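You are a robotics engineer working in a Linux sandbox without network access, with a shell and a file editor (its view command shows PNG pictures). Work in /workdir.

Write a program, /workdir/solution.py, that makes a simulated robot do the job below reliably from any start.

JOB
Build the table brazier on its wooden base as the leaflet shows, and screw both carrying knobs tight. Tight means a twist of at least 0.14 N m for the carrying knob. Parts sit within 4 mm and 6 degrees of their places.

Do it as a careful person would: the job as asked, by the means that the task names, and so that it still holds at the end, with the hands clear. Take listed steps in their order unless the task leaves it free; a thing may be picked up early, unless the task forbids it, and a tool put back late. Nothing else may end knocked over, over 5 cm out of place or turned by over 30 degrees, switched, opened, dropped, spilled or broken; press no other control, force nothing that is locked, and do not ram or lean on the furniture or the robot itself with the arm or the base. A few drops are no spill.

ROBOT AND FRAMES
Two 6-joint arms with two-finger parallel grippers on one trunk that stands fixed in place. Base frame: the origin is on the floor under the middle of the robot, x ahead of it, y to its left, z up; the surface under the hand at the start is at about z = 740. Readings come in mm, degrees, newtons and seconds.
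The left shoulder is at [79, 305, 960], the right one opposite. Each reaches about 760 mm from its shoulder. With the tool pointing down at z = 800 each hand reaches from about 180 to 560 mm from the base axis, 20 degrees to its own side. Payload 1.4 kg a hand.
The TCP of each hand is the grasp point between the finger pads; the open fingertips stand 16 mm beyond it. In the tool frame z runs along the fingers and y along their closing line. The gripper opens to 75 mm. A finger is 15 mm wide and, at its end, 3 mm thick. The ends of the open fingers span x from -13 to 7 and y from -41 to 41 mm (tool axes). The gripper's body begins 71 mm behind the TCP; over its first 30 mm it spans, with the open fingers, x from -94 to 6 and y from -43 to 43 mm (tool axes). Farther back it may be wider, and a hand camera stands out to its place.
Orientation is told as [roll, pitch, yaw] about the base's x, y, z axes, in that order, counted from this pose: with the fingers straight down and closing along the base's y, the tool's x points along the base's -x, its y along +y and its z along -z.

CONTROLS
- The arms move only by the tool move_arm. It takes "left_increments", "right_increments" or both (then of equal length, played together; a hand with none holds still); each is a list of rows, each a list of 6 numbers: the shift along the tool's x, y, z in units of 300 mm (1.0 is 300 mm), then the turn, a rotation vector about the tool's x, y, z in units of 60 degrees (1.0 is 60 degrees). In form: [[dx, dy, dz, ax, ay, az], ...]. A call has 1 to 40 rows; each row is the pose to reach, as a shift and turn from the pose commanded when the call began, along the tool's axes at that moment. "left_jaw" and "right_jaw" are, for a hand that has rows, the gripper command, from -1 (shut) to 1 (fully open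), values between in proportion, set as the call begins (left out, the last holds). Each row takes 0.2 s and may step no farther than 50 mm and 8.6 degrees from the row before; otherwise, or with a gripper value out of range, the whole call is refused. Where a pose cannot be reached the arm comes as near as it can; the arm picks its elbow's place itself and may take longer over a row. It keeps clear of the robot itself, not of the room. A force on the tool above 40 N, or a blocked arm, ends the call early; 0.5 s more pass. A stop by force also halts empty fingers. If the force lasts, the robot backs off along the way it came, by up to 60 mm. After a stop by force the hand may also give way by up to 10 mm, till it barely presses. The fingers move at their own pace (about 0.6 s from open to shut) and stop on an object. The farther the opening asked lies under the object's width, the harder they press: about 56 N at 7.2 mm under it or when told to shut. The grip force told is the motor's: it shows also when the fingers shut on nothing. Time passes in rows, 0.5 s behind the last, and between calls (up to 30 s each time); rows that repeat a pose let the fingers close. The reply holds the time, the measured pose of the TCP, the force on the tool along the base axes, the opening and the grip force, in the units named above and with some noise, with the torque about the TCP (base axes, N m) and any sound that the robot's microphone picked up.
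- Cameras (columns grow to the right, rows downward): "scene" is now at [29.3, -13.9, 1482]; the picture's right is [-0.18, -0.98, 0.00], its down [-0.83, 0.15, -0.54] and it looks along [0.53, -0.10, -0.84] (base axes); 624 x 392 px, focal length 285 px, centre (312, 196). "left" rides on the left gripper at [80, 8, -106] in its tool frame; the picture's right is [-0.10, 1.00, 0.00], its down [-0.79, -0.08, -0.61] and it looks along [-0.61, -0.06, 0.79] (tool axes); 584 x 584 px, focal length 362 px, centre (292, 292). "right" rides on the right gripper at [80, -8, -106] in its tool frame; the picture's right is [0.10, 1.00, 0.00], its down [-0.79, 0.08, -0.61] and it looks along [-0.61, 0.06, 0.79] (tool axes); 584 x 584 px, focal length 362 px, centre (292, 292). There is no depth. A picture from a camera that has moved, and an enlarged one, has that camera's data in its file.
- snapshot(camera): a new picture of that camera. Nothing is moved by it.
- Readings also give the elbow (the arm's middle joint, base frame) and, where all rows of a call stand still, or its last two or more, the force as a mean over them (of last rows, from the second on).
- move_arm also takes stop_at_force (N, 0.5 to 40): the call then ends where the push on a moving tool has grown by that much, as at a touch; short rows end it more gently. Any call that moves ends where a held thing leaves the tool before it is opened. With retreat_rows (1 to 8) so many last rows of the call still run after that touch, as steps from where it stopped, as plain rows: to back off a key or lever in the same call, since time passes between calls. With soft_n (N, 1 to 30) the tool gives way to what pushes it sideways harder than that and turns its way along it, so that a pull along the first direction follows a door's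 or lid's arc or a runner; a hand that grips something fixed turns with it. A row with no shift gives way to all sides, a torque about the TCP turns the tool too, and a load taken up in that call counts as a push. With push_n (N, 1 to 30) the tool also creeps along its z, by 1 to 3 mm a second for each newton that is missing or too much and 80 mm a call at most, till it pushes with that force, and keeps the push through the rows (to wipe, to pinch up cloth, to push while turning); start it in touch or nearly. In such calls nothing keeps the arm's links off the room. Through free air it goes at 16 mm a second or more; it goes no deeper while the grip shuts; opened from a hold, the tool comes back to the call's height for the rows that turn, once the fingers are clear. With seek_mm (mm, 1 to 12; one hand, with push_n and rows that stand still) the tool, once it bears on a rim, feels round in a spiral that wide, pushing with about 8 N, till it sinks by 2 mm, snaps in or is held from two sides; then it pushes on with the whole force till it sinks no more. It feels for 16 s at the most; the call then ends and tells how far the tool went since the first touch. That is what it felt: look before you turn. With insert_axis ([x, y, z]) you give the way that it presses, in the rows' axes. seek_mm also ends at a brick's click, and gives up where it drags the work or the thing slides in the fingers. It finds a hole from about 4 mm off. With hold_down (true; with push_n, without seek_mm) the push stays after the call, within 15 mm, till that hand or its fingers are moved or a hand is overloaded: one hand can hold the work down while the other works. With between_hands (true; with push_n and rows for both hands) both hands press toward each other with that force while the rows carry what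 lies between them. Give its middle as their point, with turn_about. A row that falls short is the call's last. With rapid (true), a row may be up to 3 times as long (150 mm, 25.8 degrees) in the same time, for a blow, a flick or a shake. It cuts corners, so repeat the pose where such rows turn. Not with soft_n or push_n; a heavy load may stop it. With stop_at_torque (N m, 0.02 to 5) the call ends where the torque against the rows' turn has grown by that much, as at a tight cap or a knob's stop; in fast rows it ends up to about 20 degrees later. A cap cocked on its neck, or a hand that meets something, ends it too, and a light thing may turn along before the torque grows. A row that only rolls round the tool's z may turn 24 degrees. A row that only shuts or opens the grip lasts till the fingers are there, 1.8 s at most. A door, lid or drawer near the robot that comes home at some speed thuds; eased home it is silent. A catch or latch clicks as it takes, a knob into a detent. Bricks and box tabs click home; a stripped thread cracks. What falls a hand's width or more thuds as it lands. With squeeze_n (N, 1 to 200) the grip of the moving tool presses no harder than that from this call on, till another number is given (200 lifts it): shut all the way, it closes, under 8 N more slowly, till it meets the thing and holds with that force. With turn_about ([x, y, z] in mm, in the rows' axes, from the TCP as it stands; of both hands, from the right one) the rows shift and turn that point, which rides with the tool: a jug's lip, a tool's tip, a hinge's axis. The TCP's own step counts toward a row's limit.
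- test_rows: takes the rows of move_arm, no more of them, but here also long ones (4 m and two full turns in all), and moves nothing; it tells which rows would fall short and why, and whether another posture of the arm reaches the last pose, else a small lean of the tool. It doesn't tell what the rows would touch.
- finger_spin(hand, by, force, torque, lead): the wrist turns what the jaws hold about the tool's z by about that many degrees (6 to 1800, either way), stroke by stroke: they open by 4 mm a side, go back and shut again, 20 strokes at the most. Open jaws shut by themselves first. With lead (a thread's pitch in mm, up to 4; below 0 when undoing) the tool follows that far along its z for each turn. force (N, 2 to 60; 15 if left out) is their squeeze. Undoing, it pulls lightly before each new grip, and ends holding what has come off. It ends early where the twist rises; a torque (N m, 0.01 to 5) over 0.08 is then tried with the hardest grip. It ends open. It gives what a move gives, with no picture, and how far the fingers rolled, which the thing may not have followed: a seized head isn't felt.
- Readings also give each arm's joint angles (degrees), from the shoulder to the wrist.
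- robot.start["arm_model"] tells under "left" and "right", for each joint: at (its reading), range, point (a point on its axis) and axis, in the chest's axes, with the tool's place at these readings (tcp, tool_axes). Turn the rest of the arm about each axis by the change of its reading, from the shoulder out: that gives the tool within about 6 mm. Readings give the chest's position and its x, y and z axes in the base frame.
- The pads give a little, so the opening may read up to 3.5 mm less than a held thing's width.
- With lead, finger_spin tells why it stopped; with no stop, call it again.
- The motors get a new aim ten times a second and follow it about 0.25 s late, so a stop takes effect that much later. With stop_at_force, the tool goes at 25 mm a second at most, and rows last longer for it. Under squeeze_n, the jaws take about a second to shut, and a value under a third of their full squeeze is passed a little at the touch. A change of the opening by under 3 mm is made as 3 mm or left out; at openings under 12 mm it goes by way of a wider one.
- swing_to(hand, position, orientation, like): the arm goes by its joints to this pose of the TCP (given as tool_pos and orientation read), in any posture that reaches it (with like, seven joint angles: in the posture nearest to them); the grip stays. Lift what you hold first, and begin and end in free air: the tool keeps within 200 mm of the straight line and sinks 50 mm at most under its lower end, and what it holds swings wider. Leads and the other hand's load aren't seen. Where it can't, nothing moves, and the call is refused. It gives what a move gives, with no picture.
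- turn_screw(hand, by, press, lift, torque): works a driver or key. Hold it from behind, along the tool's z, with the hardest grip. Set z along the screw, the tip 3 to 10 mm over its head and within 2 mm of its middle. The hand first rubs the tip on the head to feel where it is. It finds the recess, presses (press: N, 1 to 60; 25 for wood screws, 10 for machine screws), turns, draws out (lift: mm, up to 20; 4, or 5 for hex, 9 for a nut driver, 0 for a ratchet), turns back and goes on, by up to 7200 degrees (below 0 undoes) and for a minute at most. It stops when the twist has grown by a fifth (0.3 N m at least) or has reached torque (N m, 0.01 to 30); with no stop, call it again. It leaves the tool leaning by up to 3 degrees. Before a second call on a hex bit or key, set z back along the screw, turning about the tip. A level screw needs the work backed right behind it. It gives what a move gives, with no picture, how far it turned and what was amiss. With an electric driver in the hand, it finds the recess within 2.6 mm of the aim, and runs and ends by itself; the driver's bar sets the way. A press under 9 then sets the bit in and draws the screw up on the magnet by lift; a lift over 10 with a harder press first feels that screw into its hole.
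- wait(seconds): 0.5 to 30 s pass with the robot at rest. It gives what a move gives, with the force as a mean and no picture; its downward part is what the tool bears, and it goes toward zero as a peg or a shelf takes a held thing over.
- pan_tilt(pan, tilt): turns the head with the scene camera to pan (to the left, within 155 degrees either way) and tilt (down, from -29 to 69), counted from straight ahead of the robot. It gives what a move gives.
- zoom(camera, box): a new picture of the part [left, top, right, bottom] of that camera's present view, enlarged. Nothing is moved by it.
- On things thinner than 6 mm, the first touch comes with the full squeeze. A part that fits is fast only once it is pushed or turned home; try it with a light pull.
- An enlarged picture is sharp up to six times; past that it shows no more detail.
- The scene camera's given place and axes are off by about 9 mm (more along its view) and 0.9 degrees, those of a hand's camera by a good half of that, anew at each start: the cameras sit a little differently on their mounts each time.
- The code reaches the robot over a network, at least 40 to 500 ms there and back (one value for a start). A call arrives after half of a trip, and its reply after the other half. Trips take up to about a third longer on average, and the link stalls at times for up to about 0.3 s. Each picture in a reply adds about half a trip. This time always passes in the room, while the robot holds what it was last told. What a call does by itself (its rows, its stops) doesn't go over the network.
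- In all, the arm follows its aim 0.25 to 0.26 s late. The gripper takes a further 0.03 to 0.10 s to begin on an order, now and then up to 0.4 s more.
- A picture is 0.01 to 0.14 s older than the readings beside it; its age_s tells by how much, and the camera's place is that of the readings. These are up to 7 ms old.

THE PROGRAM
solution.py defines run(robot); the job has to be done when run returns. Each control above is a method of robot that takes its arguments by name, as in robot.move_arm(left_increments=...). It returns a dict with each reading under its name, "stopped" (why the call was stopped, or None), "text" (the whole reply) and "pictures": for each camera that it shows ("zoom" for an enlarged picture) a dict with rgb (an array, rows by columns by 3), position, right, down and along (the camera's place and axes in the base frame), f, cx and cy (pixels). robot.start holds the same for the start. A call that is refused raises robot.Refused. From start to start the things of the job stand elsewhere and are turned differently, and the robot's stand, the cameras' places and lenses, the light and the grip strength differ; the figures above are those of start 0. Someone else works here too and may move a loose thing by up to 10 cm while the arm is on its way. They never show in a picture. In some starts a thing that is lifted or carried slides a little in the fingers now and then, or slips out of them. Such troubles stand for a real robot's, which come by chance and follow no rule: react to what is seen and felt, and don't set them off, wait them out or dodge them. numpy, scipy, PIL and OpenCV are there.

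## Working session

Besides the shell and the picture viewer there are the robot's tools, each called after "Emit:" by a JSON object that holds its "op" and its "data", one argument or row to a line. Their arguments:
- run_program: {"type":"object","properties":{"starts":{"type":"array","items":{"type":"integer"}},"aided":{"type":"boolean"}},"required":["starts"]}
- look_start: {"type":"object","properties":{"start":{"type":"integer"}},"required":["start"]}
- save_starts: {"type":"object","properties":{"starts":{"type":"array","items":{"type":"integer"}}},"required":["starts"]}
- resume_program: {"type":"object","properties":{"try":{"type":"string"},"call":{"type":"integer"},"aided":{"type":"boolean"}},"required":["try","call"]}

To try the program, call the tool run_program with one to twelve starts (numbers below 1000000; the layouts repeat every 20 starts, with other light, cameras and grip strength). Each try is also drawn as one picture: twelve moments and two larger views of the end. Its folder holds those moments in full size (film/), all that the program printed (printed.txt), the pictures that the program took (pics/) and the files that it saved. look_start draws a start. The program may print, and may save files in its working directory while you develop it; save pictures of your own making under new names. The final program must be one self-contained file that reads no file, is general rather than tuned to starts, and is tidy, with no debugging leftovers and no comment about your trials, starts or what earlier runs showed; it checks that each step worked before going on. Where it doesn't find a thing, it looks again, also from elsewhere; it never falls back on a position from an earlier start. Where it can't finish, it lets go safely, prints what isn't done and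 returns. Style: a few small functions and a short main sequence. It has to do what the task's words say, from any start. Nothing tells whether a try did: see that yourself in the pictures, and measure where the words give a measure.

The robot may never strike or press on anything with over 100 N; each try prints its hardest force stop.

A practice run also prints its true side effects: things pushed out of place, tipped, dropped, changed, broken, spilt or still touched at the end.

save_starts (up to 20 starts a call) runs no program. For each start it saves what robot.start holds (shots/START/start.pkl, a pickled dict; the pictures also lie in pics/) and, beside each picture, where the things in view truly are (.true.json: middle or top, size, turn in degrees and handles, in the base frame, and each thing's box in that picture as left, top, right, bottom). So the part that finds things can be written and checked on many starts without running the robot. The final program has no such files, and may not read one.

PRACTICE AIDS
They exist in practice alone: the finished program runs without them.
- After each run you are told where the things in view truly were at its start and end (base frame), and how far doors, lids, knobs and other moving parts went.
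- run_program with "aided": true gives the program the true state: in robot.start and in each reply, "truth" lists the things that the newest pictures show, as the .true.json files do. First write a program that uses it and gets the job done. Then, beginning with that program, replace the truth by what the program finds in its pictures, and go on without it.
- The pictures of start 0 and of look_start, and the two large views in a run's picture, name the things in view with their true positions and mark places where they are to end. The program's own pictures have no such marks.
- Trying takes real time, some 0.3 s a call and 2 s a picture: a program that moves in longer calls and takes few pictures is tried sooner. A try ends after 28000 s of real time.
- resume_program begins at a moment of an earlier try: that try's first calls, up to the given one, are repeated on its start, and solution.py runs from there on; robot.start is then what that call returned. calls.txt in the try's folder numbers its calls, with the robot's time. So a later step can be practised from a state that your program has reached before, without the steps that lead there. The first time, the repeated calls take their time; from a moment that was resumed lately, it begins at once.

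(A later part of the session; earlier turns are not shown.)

```bash
cd /workdir && cat src/b_models.py src/e_search.py src/hooks.py
```

```text
# ---------------------------------------------------------------- models of the things

PLAIN, WOOD, STEEL, GREEN, DARK = (0, 0, 0), (0, 1, 0), (0, -1, 0), (0, 0, 1), (-1, 0, 0)
YELLOW, BROWN = (0, 0.9, 0.4), (-0.7, 0.7, 0)
EDGE_SAMPLE = np.dtype([(name, float, 3) for name in ("at", "along", "face1", "face2", "tint")] + [("weight", float)])


class Shape:
    """Convex solids with samples along their edges. A tint tells how a solid differs from its
    background in brightness, warmth and greenness."""

    def __init__(self, solids, planes, edges):
        self.solids, self.planes, self.edges = solids, planes, edges

    def inside(self, points, own=-1):
        return np.any([((points @ h[:, :3].T + h[:, 3]).max(1) < -1e-3) & (own != k)
                       for k, h in enumerate(self.planes)], 0)

    def hides(self, eye, points):
        hidden = np.zeros(len(points), bool)
        for h in self.planes:
            a, b = h[:, :3] @ eye + h[:, 3] + 0.15, points @ h[:, :3].T + h[:, 3] + 0.15
            k = np.flatnonzero(~((a > 0) & (b > 0)).any(1))
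            t = a / np.where(np.abs(a - b[k]) < 1e-9, 1e-9, a - b[k])
            hidden[k] |= np.where(a > 0, t, 0).max(1) < np.where(b[k] > 0, t, 1).min(1)
        return hidden

    def placed(self, T):
        edges = self.edges.copy()
        edges["at"] = move(T, edges["at"])
        for name in ("along", "face1", "face2"):
            edges[name] = edges[name] @ T[:3, :3].T
        return Shape([move(T, s) for s in self.solids], [h @ inv(T) for h in self.planes], edges)

    def untinted(self):
        edges = self.edges.copy()
        edges["tint"] = 0
        return Shape(self.solids, self.planes, edges)

    def __add__(self, other):
        return Shape(self.solids + other.solids, self.planes + other.planes, np.r_[self.edges, other.edges])


def shape_of(*groups, spacing=3.0):
    """A shape from (tint, solids) groups, without the edges where solids merge."""
    solids, planes, rows, owner = [], [], [], []
    for tint, corners in ((tint, corners) for tint, group in groups for corners in group):
        hull = ConvexHull(corners)
        for i, m in product(range(len(hull.simplices)), range(3)):
            j = hull.neighbors[i, m]
            faces = hull.equations[[i, j], :3]
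            if j > i and faces[0] @ faces[1] < 0.9999:
                a, b = corners[np.delete(hull.simplices[i], m)]
                length = norm(b - a)
                n = max(1, round(length / spacing))
                rows += [(a + (k + 0.5) / n * (b - a), (b - a) / length, *faces, tint, length / n / spacing)
                         for k in range(n)]
                owner += [len(solids)] * n
        solids.append(corners)
        planes.append(np.unique(hull.equations.round(5), axis=0))
    shape = Shape(solids, planes, np.array(rows, EDGE_SAMPLE))
    at, face1, face2, owner = shape.edges["at"], shape.edges["face1"], shape.edges["face2"], np.array(owner)
    merged = shape.inside(at + 0.1 * (face1 + face2))
    for a, b in ((face1, face2), (face2, face1)):
        beyond = b - a * (a * b).sum(1)[:, None]
        beyond = at + 0.4 * beyond / norm(beyond, axis=1)[:, None]
        merged |= shape.inside(beyond - 0.1 * a, owner) & ~shape.inside(beyond + 0.1 * a, owner)
    return Shape(solids, planes, shape.edges[~merged])


def box(xs, ys, zs):
    return np.array(list(product(xs, ys, zs)), float)


def block(x, y, bottom, top):
    return box((-x, x), (-y, y), (bottom, top))


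def lathe(*profile, n=24):
    angles = np.arange(n) * 2 * np.pi / n
    return np.array([[r * np.cos(a), r * np.sin(a), z] for r, z in profile for a in angles])


def tooth(x0, x1, root, tip, cut0, cut1, cut_height, half=1.5):
    """A piece of plate from x0 to x1 whose corners at the tip are cut off."""
    shoulder = tip - np.sign(tip - root) * cut_height
    corners = [(x0, root), (x1, root), (x1, shoulder), (x1 - cut1, tip), (x0 + cut0, tip), (x0, shoulder)]
    return np.array([[x, y, z] for x, z in corners for y in (-half, half)], float)


def mirrored(solids, xs=(1, -1), ys=(1, -1)):
    return [s * (x, y, 1) for s in solids for x in xs for y in ys]


def base_shape():
    ways = np.array([w for w in product((0, 1, 2.4), repeat=3) if w.count(1) and sum(w) < 3.5])
    corner = (170, 91, 5.6) + 5 * ways / norm(ways, axis=1)[:, None]
    board = np.vstack(mirrored([corner, corner * (1, 1, -1)])) + (0, 0, 10.6)
    holders = [tooth(108, 112, 24, 46, 2.3, 0, 4, 45), tooth(100, 104, 24, 46, 0, 2.3, 4, 45)]
    ridges = [tooth(3, 7, 24, 29, 0, 2, 4, 96)[:, [1, 0, 2]], tooth(63.2, 67.4, 24, 29, 2, 0, 4, 96)[:, [1, 0, 2]],
              box((-1, 1), (8, 62), (24, 28))]
    lug = tooth(87, 91, 24, 38, 2.5, 0, 5, 6)[:, [1, 0, 2]] + (106, 0, 0)
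    stud = lathe((4, 21.2), (4, 31.5), (3, 33.5), n=12) + (150, 0, 0)
    fittings = mirrored(holders + [stud], ys=[1]) + mirrored(ridges, xs=[1]) + mirrored([lug])
    return shape_of((WOOD, [board]), (STEEL, [block(118, 92, 21.2, 24)]), (PLAIN, fittings))


def brick_shape():
    return shape_of((YELLOW, [block(48.5, 27, 0, 22)]))


def end_plate_shape():
    teeth = [tooth(23 * k - 5.9, 23 * k + 5.9, 77, 84, 1.2, 1.2, 2.6) for k in range(-2, 3)]
    ends = mirrored([tooth(63.1, 71.8, 77, 84, 1.2, 2, 3), tooth(76.2, 86, 43.5, 84, 2, 0, 4)], ys=[1])
    return shape_of((PLAIN, [block(86, 1.5, 0, 43.5), block(71.8, 1.5, 43.5, 77)] + teeth + ends))


def side_plate_shape():
    feet = [tooth(-103.8, 103.8, 34.5, 0, 3.4, 3.4, 3.5)] + mirrored([tooth(108.2, 120, 34.5, 0, 3.4, 0, 3.5)], ys=[1])
    vents = [block(2.5, 1.9, 22, 44) + (25 * k, 0, 0) for k in range(-3, 4)]
    return shape_of((GREEN, [block(120, 1.5, 34.5, 62)] + feet), ((0, 0, -1), vents))


def bar_shape():
    return shape_of((PLAIN, [lathe((5, -120), (5, 120), n=16)[:, [2, 0, 1]]]))


def knob_shape():
    return shape_of((BROWN, [lathe((11, 0), (9, 14)), lathe((9, 14), (16, 21), (16, 32), (11.5, 37))]), spacing=1.5)


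def plate_rack_shape():
    blocks = [box((36, 60), (y + 2 * s, y + 13 * s), (10, 30)) for y in (23, 69) for s in (1, -1)]
    return shape_of((WOOD, [block(70, 92, 0, 10)]), (PLAIN, mirrored(blocks)))


def bar_rack_shape():
    return shape_of((WOOD, [block(80, 112, 0, 8)]), (PLAIN, mirrored([box((59, 75), (-112, 112), (8, 26.5))], ys=[1])))


FINGER = [(13.5, 6.7, -5.5, 2.75), (-13.7, 7.4, -25.8, 6.9), (-49.6, 8.5, -47.2, 20.5), (-64.5, 6.2, -62, 26)]
GRIPPER_BODY = box((-94, 8), (-75, 75), (-100, -60))
HAND_CAMERA = box((55, 110), (-30, 30), (-140, -88))


def finger_solids(width):
    """The fingers in the tool's frame, from their sections (z, front x, back x, thickness)."""
    cuts = [np.array([[x, width / 2 + y, z] for x, y in ((front, 0), (front, thick), (back, 0), (back, 0.8 * thick))])
            for z, front, back, thick in FINGER]
    return mirrored([np.vstack(cuts[k:k + 2]) for k in range(3)], xs=[1])


def hand_points(width):
    """Points all over the open hand, which have to stay clear of things."""
    sections = np.array([(16, 7, -7, 3), (-42, 9, -62, 20), (-53, 9, -94, 26), (-100, 9, -94, 26)])
    levels = np.vstack([np.linspace(a, b, n, endpoint=False) for a, b, n in zip(sections, sections[1:], (9, 4, 2))])
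    fingers = [box((front, (front + back) / 2, back), (width / 2, width / 2 + thick), [z])
               for z, front, back, thick in levels]
    return np.vstack(mirrored(fingers, xs=[1]) + [box(range(-94, 9, 17), range(-45, 46, 15), [-66]), HAND_CAMERA])


# ---------------------------------------------------------------- searching the table

CELL = 3.0
MAP_X, MAP_Y = np.arange(100, 820, CELL), np.arange(-750, 750, CELL)


def from_above(world, height):
    """The head's picture laid flat on a level over the table: log brightness, warmth and greenness
    against the table's own colour."""
    view = world.overview
    points = box(MAP_X, MAP_Y, [TABLE + height]).reshape(len(MAP_X), len(MAP_Y), 3)
    uv = np.float32(view.project(move(inv(world.camera(view)), points)))
    tone = cv2.remap(view.tone, uv, None, cv2.INTER_LINEAR, borderMode=cv2.BORDER_REPLICATE)
    tone[..., 0] = np.log(tone[..., 0])
    return np.moveaxis(tone - np.median(tone[60:180, 100:400], axis=(0, 1)), 2, 0)


def ramp(values, zero, one):
    return np.clip((values - zero) / (one - zero), 0, 1)


def spots(score, inside, around, yaws):
    """Poses, best first, where the score is high in the rectangles `inside` and low in the rest of `around`."""
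    reach = int(norm(around) / CELL) + 1
    grid = box(*[np.arange(-reach, reach + 1) * CELL] * 2, [0]).reshape(2 * reach + 1, -1, 3)
    matches = []
    for yaw in yaws:
        x, y = np.abs(move(turn("z", -yaw), grid)).transpose(2, 0, 1)[:2]
        high = np.any([(x0 <= x) & (x <= x1) & (y <= y1) for x0, x1, y1 in inside], 0)
        low = (x <= around[0]) & (y <= around[1]) & ~high
        matches.append(cv2.filter2D(np.float32(score), -1, np.float32(high / high.sum() - low / low.sum())))
    best, which = np.max(matches, 0), np.argmax(matches, 0)
    found = []
    while best.max() > 0.2 and len(found) < 8:
        i, j = np.unravel_index(best.argmax(), best.shape)
        found.append(on_table(MAP_X[i], MAP_Y[j], yaws[which[i, j]]))
        cv2.circle(best, (int(j), int(i)), int(1.3 * min(around) / CELL), 0, -1)
    return found


def candidates(world, body):
    """Poses at which the colours suggest this kind of thing."""
    light, warm, green = from_above(world, {"carrying knob": 28, "plate rack": 45}.get(body.name, 22))
    across = range(-180, 0, 4)
    if body.name == "base":
        return spots(ramp(warm, 0.1, 0.6), [(120, 175, 96)], (195, 116), across)
    if body.name == "bar rack":
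        return spots(ramp(warm, 0.05, 0.4), [(0, 80, 112)], (110, 135), across)
    if body.name == "plate rack":
        plates = spots(ramp(green, 0.08, 0.25), [(0, 120, 35)], (150, 70), across)
        return [T @ turn("z", flip) @ shift(y=-46) for T in plates for flip in (0, 180)]
    if body.name == "firebrick":
        return spots(ramp(warm, 0.05, 0.3) * ramp(green, -0.04, 0), [(0, 48, 27)], (60, 39), range(-180, 0, 6))
    return spots(ramp(warm, 0.05, 0.25) * ramp(light, 0.3, -0.1), [(0, 15, 15)], (30, 30), [0])


def stand_as_seen(world, view, knob):
    """Sets the knob's model on its foot or head or, if neither matches the picture well, on its side."""
    def match(tipped, guess, doubt):
        knob.stand(tipped)
        M, _, share = fit(view, knob.shape, inv(camera) @ guess, spread(8, 8, 1, 0.1, 0.1, doubt), view.mask)
        return share, tipped, camera @ M

    camera, T = world.camera(view), world.pose(knob)
    fits = [match(tipped, T, 0.1) for tipped in (0, 180)]
    if max(share for share, _, _ in fits) < CLEARLY_FOUND:
        fits += [match(tipped, T @ S @ shift(x=-6), 16) for tipped in (77, 90) for S in SPINS[::3]]
    _, tipped, T = max(fits, key=lambda result: result[0])
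    knob.stand(tipped)
    world.put(knob, T)


def find(world, body, known, least):
    """Looks for a thing where it was last, then where the colours suggest it, clear of the known things."""
    last, fallen = world.pose(body), body.fallen
    for T in [on_table(*world.x[body.slot])] * bool(world.table) + candidates(world, body):
        centre = move(T, [(0, 0, 10)])
        if any(other.gap(world.pose(other), centre)[0] < 8 for other in known) or not world.in_sight(body, T):
            continue
        world.put(body, T, doubt=18 if body.name == "plate rack" else 7)
        view = world.zoom(T, body.half.max() + 30)
        if body.name == KNOB:
            stand_as_seen(world, view, body)
        with suppress(Trouble):
            world.measure(view, body, least=least if isinstance(body, Part) else FOUND)
            return True
        world.put(body, last)
    if fallen is not None:
        world.lay(body, last)
    return False


def find_seated(world, part):
    """Looks for a lost part in the place it came from and in the one it was meant for, if it was lost there."""
    last, source = part.lost, part.source
    play = (10, 10 if part.name == KNOB else part.play[1]) + part.play[2:]
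    for holder, place in source, (world.base, part.place):
        if holder and norm((world.pose(holder) @ place - last)[:2, 3]) < 45:
            view = world.zoom(world.pose(holder) @ place, 150)
            with suppress(Trouble):
                T = world.measure(view, holder)
                part.holder, part.rel = holder, place
                world.locate_in(view, T, part, play, least=0.45)
                part.fallen, part.done = None, holder is world.base and part.name != KNOB
                return True
    world.lay(part, last)
    part.source, part.lost = source, last
    return False


def view_of_loss(world, part):
    """A picture of where the part was lost, the other things as one shape, and their outline in it."""
    view, others = world.zoom(part.lost @ pose(part.middle), part.half[0] + 130), world.scene(without=part)
    return view, others, Outline(view, others, inv(world.camera(view)), view.mask, None)


def resting_axes(others, places):
    """Points along the axes of bars that have come to rest at these places (x, y, yaw) on the other things."""
    heights = np.full((500, 800), TABLE, np.float32)
    for corners in sorted(others.solids, key=lambda solid: solid[:, 2].max()):
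        cv2.fillConvexPoly(heights, cv2.convexHull(np.int32(corners[:, 1::-1] / 2 + (400.5, 0.5))), corners[:, 2].max())
    along, slants = np.linspace(-120, 120, 61, dtype=np.float32), np.linspace(-0.8, 0.8, 65)
    x, y = (places[:, k, None] + f(np.radians(places[:, 2:])) * along for k, f in enumerate((np.cos, np.sin)))
    below = cv2.dilate(heights, np.ones((2, 2)))[pixel(heights, np.dstack([y / 2 + 400, x / 2]))]
    middles = np.array([(below - np.float32(np.tan(slant)) * along)[:, np.abs(along) <= 122 * np.cos(slant)].max(1)
                        for slant in slants])
    slant, yaw = slants[middles.argmin(0)], np.radians(places[:, 2])
    axis = np.c_[np.cos(slant) * np.cos(yaw), np.cos(slant) * np.sin(yaw), np.sin(slant)]
    return np.c_[places[:, :2], middles.min(0) + 5][:, None] + axis[:, None] * along[::2, None]


def find_fallen_bar(world, bar):
    """Tries many ways in which a lost bar may have come to rest, for the one with new edges along both its sides."""
    view, others, known = view_of_loss(world, bar)
    distances, camera, last = view.edge_distances(PLAIN).copy(), world.camera(view), bar.lost
    for uv, layer, k in ((uv, layer, k) for uv, layer in zip(known.uv, heading(known.normal)) for k in (-1, 0, 1)):
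        cv2.circle(distances[(layer + k) % 8], np.int32(uv.round()), 5, 255, -1)
    distances[:, view.mask > 0] = 99
    rng = np.random.default_rng()
    places = (*last[:2, 3], yaw_of(last)) + rng.normal(size=(100000, 3)) * (55, 55, 45)
    for width in (3, 2.5, 2, 1.5, 1.2, 1, 1):
        places = places[places[:, 0] > world.table[0] + 25]
        axes = resting_axes(others, places)
        X = move(inv(camera), axes)
        uv = view.project(X)
        across = (uv[:, -1:] - uv[:, :1])[..., ::-1] * (1, -1)
        length = norm(across, axis=2)
        beside = [pixel(view.mask, uv + across / length[..., None] * side * view.f / X[..., 2:])
                  for side in (5, -5, 14, -14)]
        distance = np.array([distances[(heading(across) % 8, *at)] for at in beside])
        near = np.exp(-0.5 * (distance / (1.5 * width)) ** 2)
        seen = np.where((distance[:2] == 255).any(0), 0.3, near[:2].min(0) - 0.6 * near[2:].mean(0))
        top = np.argsort(-((seen - 0.3) * length).sum(1))[:5000]
        top = top[np.sort(np.unique(places[top] // (20, 20, 8), axis=0, return_index=True)[1])][:300]
        seen = seen[top] * ~others.hides(camera[:3, 3], axes[top].reshape(-1, 3)).reshape(len(top), -1)
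        order = np.argsort(-((seen - 0.3) * length[top]).sum(1))[:100]
        best, share, places = axes[top[order[0]]], seen[order[0]].mean(), places[top[order]]
        scatter = rng.normal(size=(150 * len(places), 3)) * (1.5, 1.5, 0.6) * width
        places = np.r_[places, np.repeat(places, 150, 0) + scatter]
    if share > 0.55:
        x, y, z = best[-1] - best[0]
        yaw, slant = np.degrees([np.arctan2(y, x), np.arctan2(z, np.hypot(x, y))])
        world.lay(bar, pose(best.mean(0)) @ turn("z", yaw) @ turn("y", -slant), spread(0.5, 4, 0.5, 0.1, 0.2, 2))
    return share > 0.55


def come_to_rest(part, T, eye, others):
    """The pose, moved on along the line of sight until the part lies on something."""
    ray, points = (T[:3, 3] - eye) / norm(T[:3, 3] - eye), move(T, part.shape.edges["at"])
    while points[:, 2].min() > TABLE and not others.inside(points).any():
        points, T = points + 3 * ray, pose(3 * ray) @ T
    return T


def find_fallen(world, part):
    """Fits a lost brick or plate from many poses below the place where it was lost, then round the best fits."""
    view, others, known = view_of_loss(world, part)
    last, camera, mask, rng, fits = part.lost, world.camera(view), view.mask.copy(), np.random.default_rng(), []
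    for uv in known.uv:
        cv2.circle(mask, np.int32(uv.round()), 2, 1, -1)
    below = on_table(*move(last, part.middle)[:2], yaw_of(last))
    for k in range(90):
        if k < 50:
            centre, cov = below @ shift(z=rng.uniform(5, last[2, 3] - TABLE + 25)), spread(25, 25, 15, 7, 7, 6)
            scatter = 15, 15, 0, 15 if part.name == BRICK else 45, 10, 10
        else:
            centre, cov = fits[k % 4][1] @ pose(part.middle), spread(10, 8, 8, 5, 2, 2)
            scatter = 18, 6, 6, 14, 2, 2
        guess = inv(camera) @ centre @ twist(rng.normal(size=6) * scatter) @ pose(-part.middle)
        M, left, share = fit(view, part.shape, guess, cov, mask)
        shown = Outline(view, part.shape, M, mask, others.placed(inv(camera @ M))).weight.sum()
        share *= np.sqrt(shown / (Outline(view, part.shape, M, 0 * mask, None).weight.sum() + 1))
        fits = sorted(fits + [(share, camera @ M, left)], key=lambda result: -result[0])
    share, T, left = fits[0]
    if share > 0.4:
        world.lay(part, come_to_rest(part, T, camera[:3, 3], others), left + spread(4, 4, 4, 1.5, 1.5, 1.5))
    return share > 0.4


def find_any(world, body, known, least):
    if body.fallen is not None:
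        finder = find_fallen_bar if body.name == BAR else find_fallen
        if find_seated(world, body) or body.name != KNOB and finder(world, body):
            return True
    return body.name not in (*PLATES, BAR) and find(world, body, known, least)


def search(world, bodies):
    """Finds these things, turning the head to other sides for those that don't show."""
    missing = list(bodies)
    for pan, tilt in ((0, 56), (22, 52), (-22, 52), (0, 67), (0, 44)):
        world.look_over(pan, tilt)
        for body in missing[:]:
            known = [b for b in world.bodies if b not in missing and b.holder not in missing]
            if find_any(world, body, known, CLEARLY_FOUND if tilt > 44 else FOUND):
                missing.remove(body)
        if not missing:
            return
    raise Trouble(f"no {missing[0].name} is to be seen")


def table_edges(world):
    """Front, right and left edge of the table: the first long lines beyond the things on it."""
    tone = from_above(world, 0)
    points = np.vstack([move(world.pose(body), body.points) for body in world.bodies])
    (i0, i1), (j0, j1) = (np.searchsorted(axis, (v.min(), v.max())) for axis, v in zip((MAP_X, MAP_Y), points.T))
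    along_x, along_y = (norm(np.roll(tone, 2, axis) - np.roll(tone, -2, axis), axis=0) for axis in (1, 2))
    front = np.flatnonzero(np.median(along_x[:i0, j0:j1], axis=1) > 0.12)
    sides = np.flatnonzero(np.median(along_y[i0:i1], axis=0) > 0.1)
    return (MAP_X[max(front, default=i0)], MAP_Y[max(sides[sides < j0], default=j0)],
            MAP_Y[min(sides[sides > j1], default=j1)])




# ================= development hooks (not part of the final program)
import pickle, time, traceback, functools
from PIL import Image
np.set_printoptions(precision=1, suppress=True, linewidth=200)
_LOG = open("log.txt", "w"); _S = dict(calls=0, t=0, pic=0, world=None, fit=0, truth={})
import builtins
def log(*a): builtins.print(f"[{_S['calls']} {_S['t']:.0f}]", *a, file=_LOG, flush=True)
class _Robot:
    def __init__(s, r): s._r = r; s.start = r.start; s.Refused = r.Refused
    def __getattr__(s, k):
        f = getattr(s._r, k)
        def call(**kw):
            r = f(**kw); _S["calls"] += 1; _S["t"] = r.get("time_s", _S["t"]); _S["reply"] = r
            if k == "swing_to": log("SWING", kw["hand"], np.subtract(r[kw["hand"] + "_tool_pos"], kw["position"]), r[kw["hand"] + "_wrist_force"])
            if r.get("stopped"): log("STOP", r["stopped"])
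            for l in r["text"].split("\n"):
                if any(w in l for w in ("sound", "heard", "thud", "click", "crack", "short", "slip")): log("TEXT", l[:200])
            if r.get("truth"): _S["truth"] = r["truth"]
            return r
        return call
_vinit = View.__init__
def _vi(self, picture, arm=None): _vinit(self, picture, arm); self.rgb = picture["rgb"]; self.n = _S["calls"]
View.__init__ = _vi
_fit = fit
def fit(view, shape, M, cov, mask, screen=None):
    t = time.process_time(); r = _fit(view, shape, M, cov, mask, screen); _S["fit"] += 1
    line = Outline(view, shape, r[0], mask, screen)
    im = np.uint8(255 * np.clip(view.rgb / 255 * 1.3, 0, 1) ** .8); im[mask > 0] = im[mask > 0] * (.7, .7, 1)
    for p in Outline(view, shape, M, mask, screen).uv[::3]: im[pixel(mask, p)] = (255, 0, 0)
    for p in line.uv: im[pixel(mask, p)] = (0, 255, 0)
    cv2.putText(im, f"{_S['fit']} {r[2]:.2f}", (4, 16), 0, .6, (255, 255, 0), 1)
    if SAVE: Image.fromarray(im).save(f"f{_S['fit']:03d}.jpg", quality=88)
    log(f"   fit {_S['fit']} n={len(shape.solids)} share {r[2]:.2f} w {line.weight.sum():.0f} d", between(M, r[0]), "sd", np.sqrt(np.diag(r[1])), f"{time.process_time() - t:.1f}s")
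    return r
SAVE = True
def _name(a): return a.name if hasattr(a, "name") else (np.r_[a[:3, 3], yaw_of(a)].round() if getattr(a, "shape", 0) == (4, 4) else round(a, 1) if isinstance(a, (int, float)) else "")
def _wrap(f, after=None):
    @functools.wraps(f)
    def g(*a, **k):
        log(f.__name__, *[_name(x) for x in a])
        try: r = f(*a, **k)
        except Trouble as e: log("  TROUBLE in", f.__name__, e); raise
        if after: log("  ->", f.__name__, *after(r, *a))
        return r
    return g
import sys, types, zlib, base64, io, copyreg
class _P(pickle.Pickler):
    def persistent_id(s, o):
        if isinstance(o, type) and o.__name__ in ("World", "Arm", "Body", "Part", "Shape", "View"): return o.__name__
        if isinstance(o, _Robot): return "robot"
        if isinstance(o, View): return "none"
class _U(pickle.Unpickler):
    def persistent_load(s, k): return _S["robot"] if k == "robot" else None if k == "none" else globals()[k]
def _save(tag):
    b = io.BytesIO(); _P(b, 1).dump(_S["world"])
    open(f"state_{_S['calls']}.pkl", "wb").write(zlib.compress(b.getvalue())); log("CHECKPOINT", tag, _S["calls"])
def _load(robot, blob, calls):
    _S["robot"] = robot; _S["calls"] = calls
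    w = _S["world"] = _U(io.BytesIO(zlib.decompress(base64.b64decode(blob)))).load()
    for a in w.arms.values():
        a.__dict__.setdefault("adrift", False); robot and a.note(robot.start)
    for p in w.bodies:
        p.__dict__.setdefault("lost", None)
        if isinstance(p, Part) and "tipped" not in p.__dict__:
            p.tipped = 0; p.tilts = [0] if p.name == KNOB else range(-32 if p.name in PLATES else -24, 17, 8)
        if "fallen" not in p.__dict__:
            p.fallen = None; p.__dict__.setdefault("source", None)
            if p.holder is None: p.rel = np.eye(4)
    return w
_settle = Arm.settle
def _st(self, T, tolerance=1.0, points=((0, 0, 0),), step=15.0):
    n = _S["calls"]; _settle(self, T, tolerance, points, step)
    log(f"   settle {_S['calls'] - n} err", between(T, self.pose), "bias", self.bias, "q", self.angles(T).round())
Arm.settle = _st
_winit = World.__init__
def _wi(self, robot): _winit(self, robot); _S["world"] = self
World.__init__ = _wi
find = _wrap(find, lambda r, w, b, *a: [r, _name(w.pose(b))])
_ff = lambda r, w, b: [r, move(w.pose(b), b.middle), round(yaw_of(w.pose(b))), round(lean_of(w.pose(b))), getattr(w, "dbg", 0) * 100]
find_fallen = _wrap(find_fallen, _ff); find_fallen_bar = _wrap(find_fallen_bar, _ff); find_seated = _wrap(find_seated, lambda r, w, b: [r]); survey = _wrap(survey); table_edges = _wrap(table_edges, lambda r, w: [np.array(r)])
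calibrate = _wrap(calibrate, lambda r, w, a: [w.x[a.slot], np.sqrt(np.diag(w.cov))[a.slot], between(a.told_mount, a.mount)])
pick = _wrap(pick, lambda r, w, a, *_: [a.width, between(DOWN, a.load.rel)])
set_down = _wrap(set_down); slide = _wrap(slide, lambda r, w, b, *a: [_name(w.pose(b))]); bring_rack = _wrap(bring_rack)
lower = _wrap(lower, lambda r, a, b, p, *_: [round(r, 1), between(b @ p, a.pose @ a.load.rel), "aim", p[:2, 3]])
insert = _wrap(insert)
_mount = _wrap(mount, lambda r, w, p: [min((between(p.place @ S, p.rel) for S in p.turns), key=norm)])
def mount(w, p): _save(p.name); return _mount(w, p)
_tighten = _wrap(tighten, lambda r, w, p: [r, between(p.place, p.rel)])
def tighten(w, p): _save("tighten"); return _tighten(w, p)
tip_back = _wrap(tip_back); stand_up = _wrap(stand_up); stand_as_seen = _wrap(stand_as_seen, lambda r, w, v, k: ["tipped", k.tipped, _name(w.pose(k)), r and [round(100 * max([f[0] for f in r if f[1] == s] + [0])) for s in STANCES]])
centre_bar = _wrap(centre_bar); put_back = _wrap(put_back)
_recover = _wrap(free_hands)
def free_hands(w):
    _save("recover"); _S["recovers"] = _S.get("recovers", 0) + 1
    if _S["recovers"] > MAXREC: raise KeyboardInterrupt("too many setbacks")
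    return _recover(w)
MAXREC = 4
_bring_base = bring_base
def bring_base(w): _save("bring_base"); return _bring_base(w)
_return_racks = _wrap(return_racks)
def return_racks(w): _save("return_racks"); return _return_racks(w)
is_tight = _wrap(is_tight, lambda r, a, idle: [r, "lag", round(roll_lag(a), 2), "T", a.torque, "idle", idle.round(2).tolist(), a.width])
crooked_bars = _wrap(crooked_bars, lambda r, w, t: [len(r), np.array([b.rel[:3, 3] - b.place[:3, 3] for b in parts_of(w, BAR)]).T.round(1).tolist()])
_follow = Arm.follow
def _fo(self, poses, opening=None):
    _follow(self, poses, opening)
    if opening == 29.7: log("   stroke", round(roll_lag(self), 2), self.torque, self.width, _S["reply"][self.name + "_grip_force"], round(yaw_of(poses[0] @ DOWN)), round(yaw_of(poses[-1] @ DOWN)))
Arm.follow = _fo
_print = print
def print(*a, **k):
    _print(*a, **k)
    if "file" not in k: log("PRINT", *a)
_run = run
def run(robot):
    robot = _Robot(robot)
    try: RESUME(_load(robot, BLOB, CALLS)) if "RESUME" in globals() else _run(robot)
    except (Exception, KeyboardInterrupt): traceback.print_exc(limit=-3); log(traceback.format_exc())
    log("cpu", time.process_time())
```

Emit:
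{"op": "run_program", "data": {
  "starts": [43,49,58],
  "aided": true
}}

```text
start 43: the program ran to its end; ended at 530 s after 301 calls; force stops 0; side effects: none; picture: runs/052_start43/film.png
truly, at the start (base frame, mm): brazier base middle [506.0, 21.0, 763.0], turned 87.0 degrees; firebrick middle [370.0, 364.0, 751.0], turned 82.0 degrees; firebrick middle [324.0, 119.0, 751.0], turned -21.0 degrees; firebrick middle [281.0, -90.0, 751.0], turned -104.0 degrees; firebrick middle [282.0, -271.0, 751.0], turned -104.0 degrees; notched end plate middle [465.0, 397.0, 792.0], turned -110.0 degrees; side plate middle [551.0, 366.0, 781.0], turned -110.0 degrees; notched end plate middle [508.0, 381.0, 792.0], turned -110.0 degrees; side plate middle [595.0, 351.0, 781.0], turned -110.0 degrees; grill bar middle [361.0, -318.0, 767.0], turned -84.0 degrees; grill bar middle [401.0, -314.0, 767.0], turned -84.0 degrees; grill bar middle [441.0, -310.0, 767.0], turned -84.0 degrees; grill bar middle [481.0, -305.0, 767.0], turned -84.0 degrees; grill bar middle [520.0, -301.0, 767.0], turned -84.0 degrees; grill bar middle [560.0, -297.0, 767.0], turned -84.0 degrees; carrying knob middle [313.0, 39.0, 758.0], turned -179.0 degrees
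truly, at the end (base frame, mm): brazier base middle [506.0, 21.0, 763.0], turned 87.0 degrees; firebrick middle [370.0, 364.0, 751.0], turned 82.0 degrees; firebrick middle [324.0, 119.0, 751.0], turned -21.0 degrees; firebrick middle [281.0, -90.0, 751.0], turned -104.0 degrees; firebrick middle [282.0, -271.0, 751.0], turned -104.0 degrees; notched end plate middle [465.0, 397.0, 792.0], turned -110.0 degrees; side plate middle [551.0, 366.0, 781.0], turned -110.0 degrees; notched end plate middle [508.0, 381.0, 792.0], turned -110.0 degrees; side plate middle [595.0, 351.0, 781.0], turned -110.0 degrees; grill bar middle [361.0, -318.0, 767.0], turned -84.0 degrees; grill bar middle [401.0, -314.0, 767.0], turned -84.0 degrees; grill bar middle [441.0, -310.0, 767.0], turned -84.0 degrees; grill bar middle [481.0, -305.0, 767.0], turned -84.0 degrees; grill bar middle [520.0, -301.0, 767.0], turned -84.0 degrees; grill bar middle [560.0, -297.0, 767.0], turned -84.0 degrees; carrying knob middle [292.0, 390.0, 758.0], turned -57.0 degrees

start 49: the program ran to its end; ended at 887 s after 446 calls; force stops 0; side effects: none; picture: runs/052_start49/film.png
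truly, at the start (base frame, mm): brazier base middle [525.0, 30.0, 763.0], turned -90.0 degrees; firebrick middle [373.0, 131.0, 751.0], turned 94.0 degrees; firebrick middle [335.0, 288.0, 751.0], turned -169.0 degrees; firebrick middle [332.0, -70.0, 751.0], turned -81.0 degrees; firebrick middle [333.0, -237.0, 751.0], turned -79.0 degrees; notched end plate middle [516.0, 418.0, 792.0], turned -103.0 degrees; side plate middle [605.0, 397.0, 781.0], turned -103.0 degrees; notched end plate middle [560.0, 407.0, 792.0], turned -103.0 degrees; side plate middle [650.0, 386.0, 781.0], turned -103.0 degrees; grill bar middle [467.0, -288.0, 767.0], turned -88.0 degrees; grill bar middle [507.0, -287.0, 767.0], turned -88.0 degrees; grill bar middle [547.0, -286.0, 767.0], turned -88.0 degrees; grill bar middle [587.0, -284.0, 767.0], turned -88.0 degrees; grill bar middle [627.0, -283.0, 767.0], turned -88.0 degrees; grill bar middle [667.0, -282.0, 767.0], turned -88.0 degrees; carrying knob middle [447.0, 259.0, 758.0], turned -146.0 degrees
truly, at the end (base frame, mm): brazier base middle [525.0, 30.0, 763.0], turned -90.0 degrees; firebrick middle [373.0, 131.0, 751.0], turned 94.0 degrees; firebrick middle [335.0, 288.0, 751.0], turned -169.0 degrees; firebrick middle [332.0, -70.0, 751.0], turned -81.0 degrees; firebrick middle [333.0, -237.0, 751.0], turned -79.0 degrees; notched end plate middle [516.0, 418.0, 792.0], turned -103.0 degrees; side plate middle [605.0, 397.0, 781.0], turned -103.0 degrees; notched end plate middle [560.0, 407.0, 792.0], turned -103.0 degrees; side plate middle [650.0, 386.0, 781.0], turned -103.0 degrees; grill bar middle [467.0, -288.0, 767.0], turned -88.0 degrees; grill bar middle [507.0, -287.0, 767.0], turned -88.0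 degrees; grill bar middle [547.0, -286.0, 767.0], turned -88.0 degrees; grill bar middle [587.0, -284.0, 767.0], turned -88.0 degrees; grill bar middle [627.0, -283.0, 767.0], turned -88.0 degrees; grill bar middle [667.0, -282.0, 767.0], turned -88.0 degrees; carrying knob middle [322.0, 395.0, 758.0], turned -90.0 degrees

start 58: the program ran to its end; ended at 580 s after 234 calls; force stops 0; side effects: none; picture: runs/052_start58/film.png
truly, at the start (base frame, mm): brazier base middle [515.0, -60.0, 763.0], turned -83.0 degrees; firebrick middle [309.0, 305.0, 751.0], turned 77.0 degrees; firebrick middle [317.0, 121.0, 751.0], turned 160.0 degrees; firebrick middle [332.0, -50.0, 751.0], turned -113.0 degrees; firebrick middle [315.0, -398.0, 751.0], turned 127.0 degrees; notched end plate middle [385.0, 301.0, 792.0], turned -90.0 degrees; side plate middle [477.0, 301.0, 781.0], turned -90.0 degrees; notched end plate middle [431.0, 301.0, 792.0], turned -90.0 degrees; side plate middle [523.0, 302.0, 781.0], turned -90.0 degrees; grill bar middle [417.0, -405.0, 767.0], turned -98.0 degrees; grill bar middle [456.0, -411.0, 767.0], turned -98.0 degrees; grill bar middle [496.0, -417.0, 767.0], turned -98.0 degrees; grill bar middle [536.0, -423.0, 767.0], turned -98.0 degrees; grill bar middle [575.0, -429.0, 767.0], turned -98.0 degrees; grill bar middle [615.0, -435.0, 767.0], turned -98.0 degrees; carrying knob middle [242.0, 218.0, 758.0], turned -79.0 degrees
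truly, at the end (base frame, mm): brazier base middle [515.0, -60.0, 763.0], turned -83.0 degrees; firebrick middle [308.0, 306.0, 751.0], turned 78.0 degrees; firebrick middle [317.0, 121.0, 751.0], turned 160.0 degrees; firebrick middle [332.0, -50.0, 751.0], turned -113.0 degrees; firebrick middle [315.0, -398.0, 751.0], turned 127.0 degrees; notched end plate middle [387.0, 301.0, 792.0], turned -90.0 degrees; side plate middle [477.0, 301.0, 781.0], turned -90.0 degrees; notched end plate middle [431.0, 301.0, 792.0], turned -90.0 degrees; side plate middle [523.0, 302.0, 781.0], turned -90.0 degrees; grill bar middle [417.0, -405.0, 767.0], turned -98.0 degrees; grill bar middle [456.0, -411.0, 767.0], turned -98.0 degrees; grill bar middle [496.0, -417.0, 767.0], turned -98.0 degrees; grill bar middle [536.0, -423.0, 767.0], turned -98.0 degrees; grill bar middle [575.0, -429.0, 767.0], turned -98.0 degrees; grill bar middle [615.0, -435.0, 767.0], turned -98.0 degrees; carrying knob middle [348.0, 305.0, 766.0], turned 102.0 degrees
```

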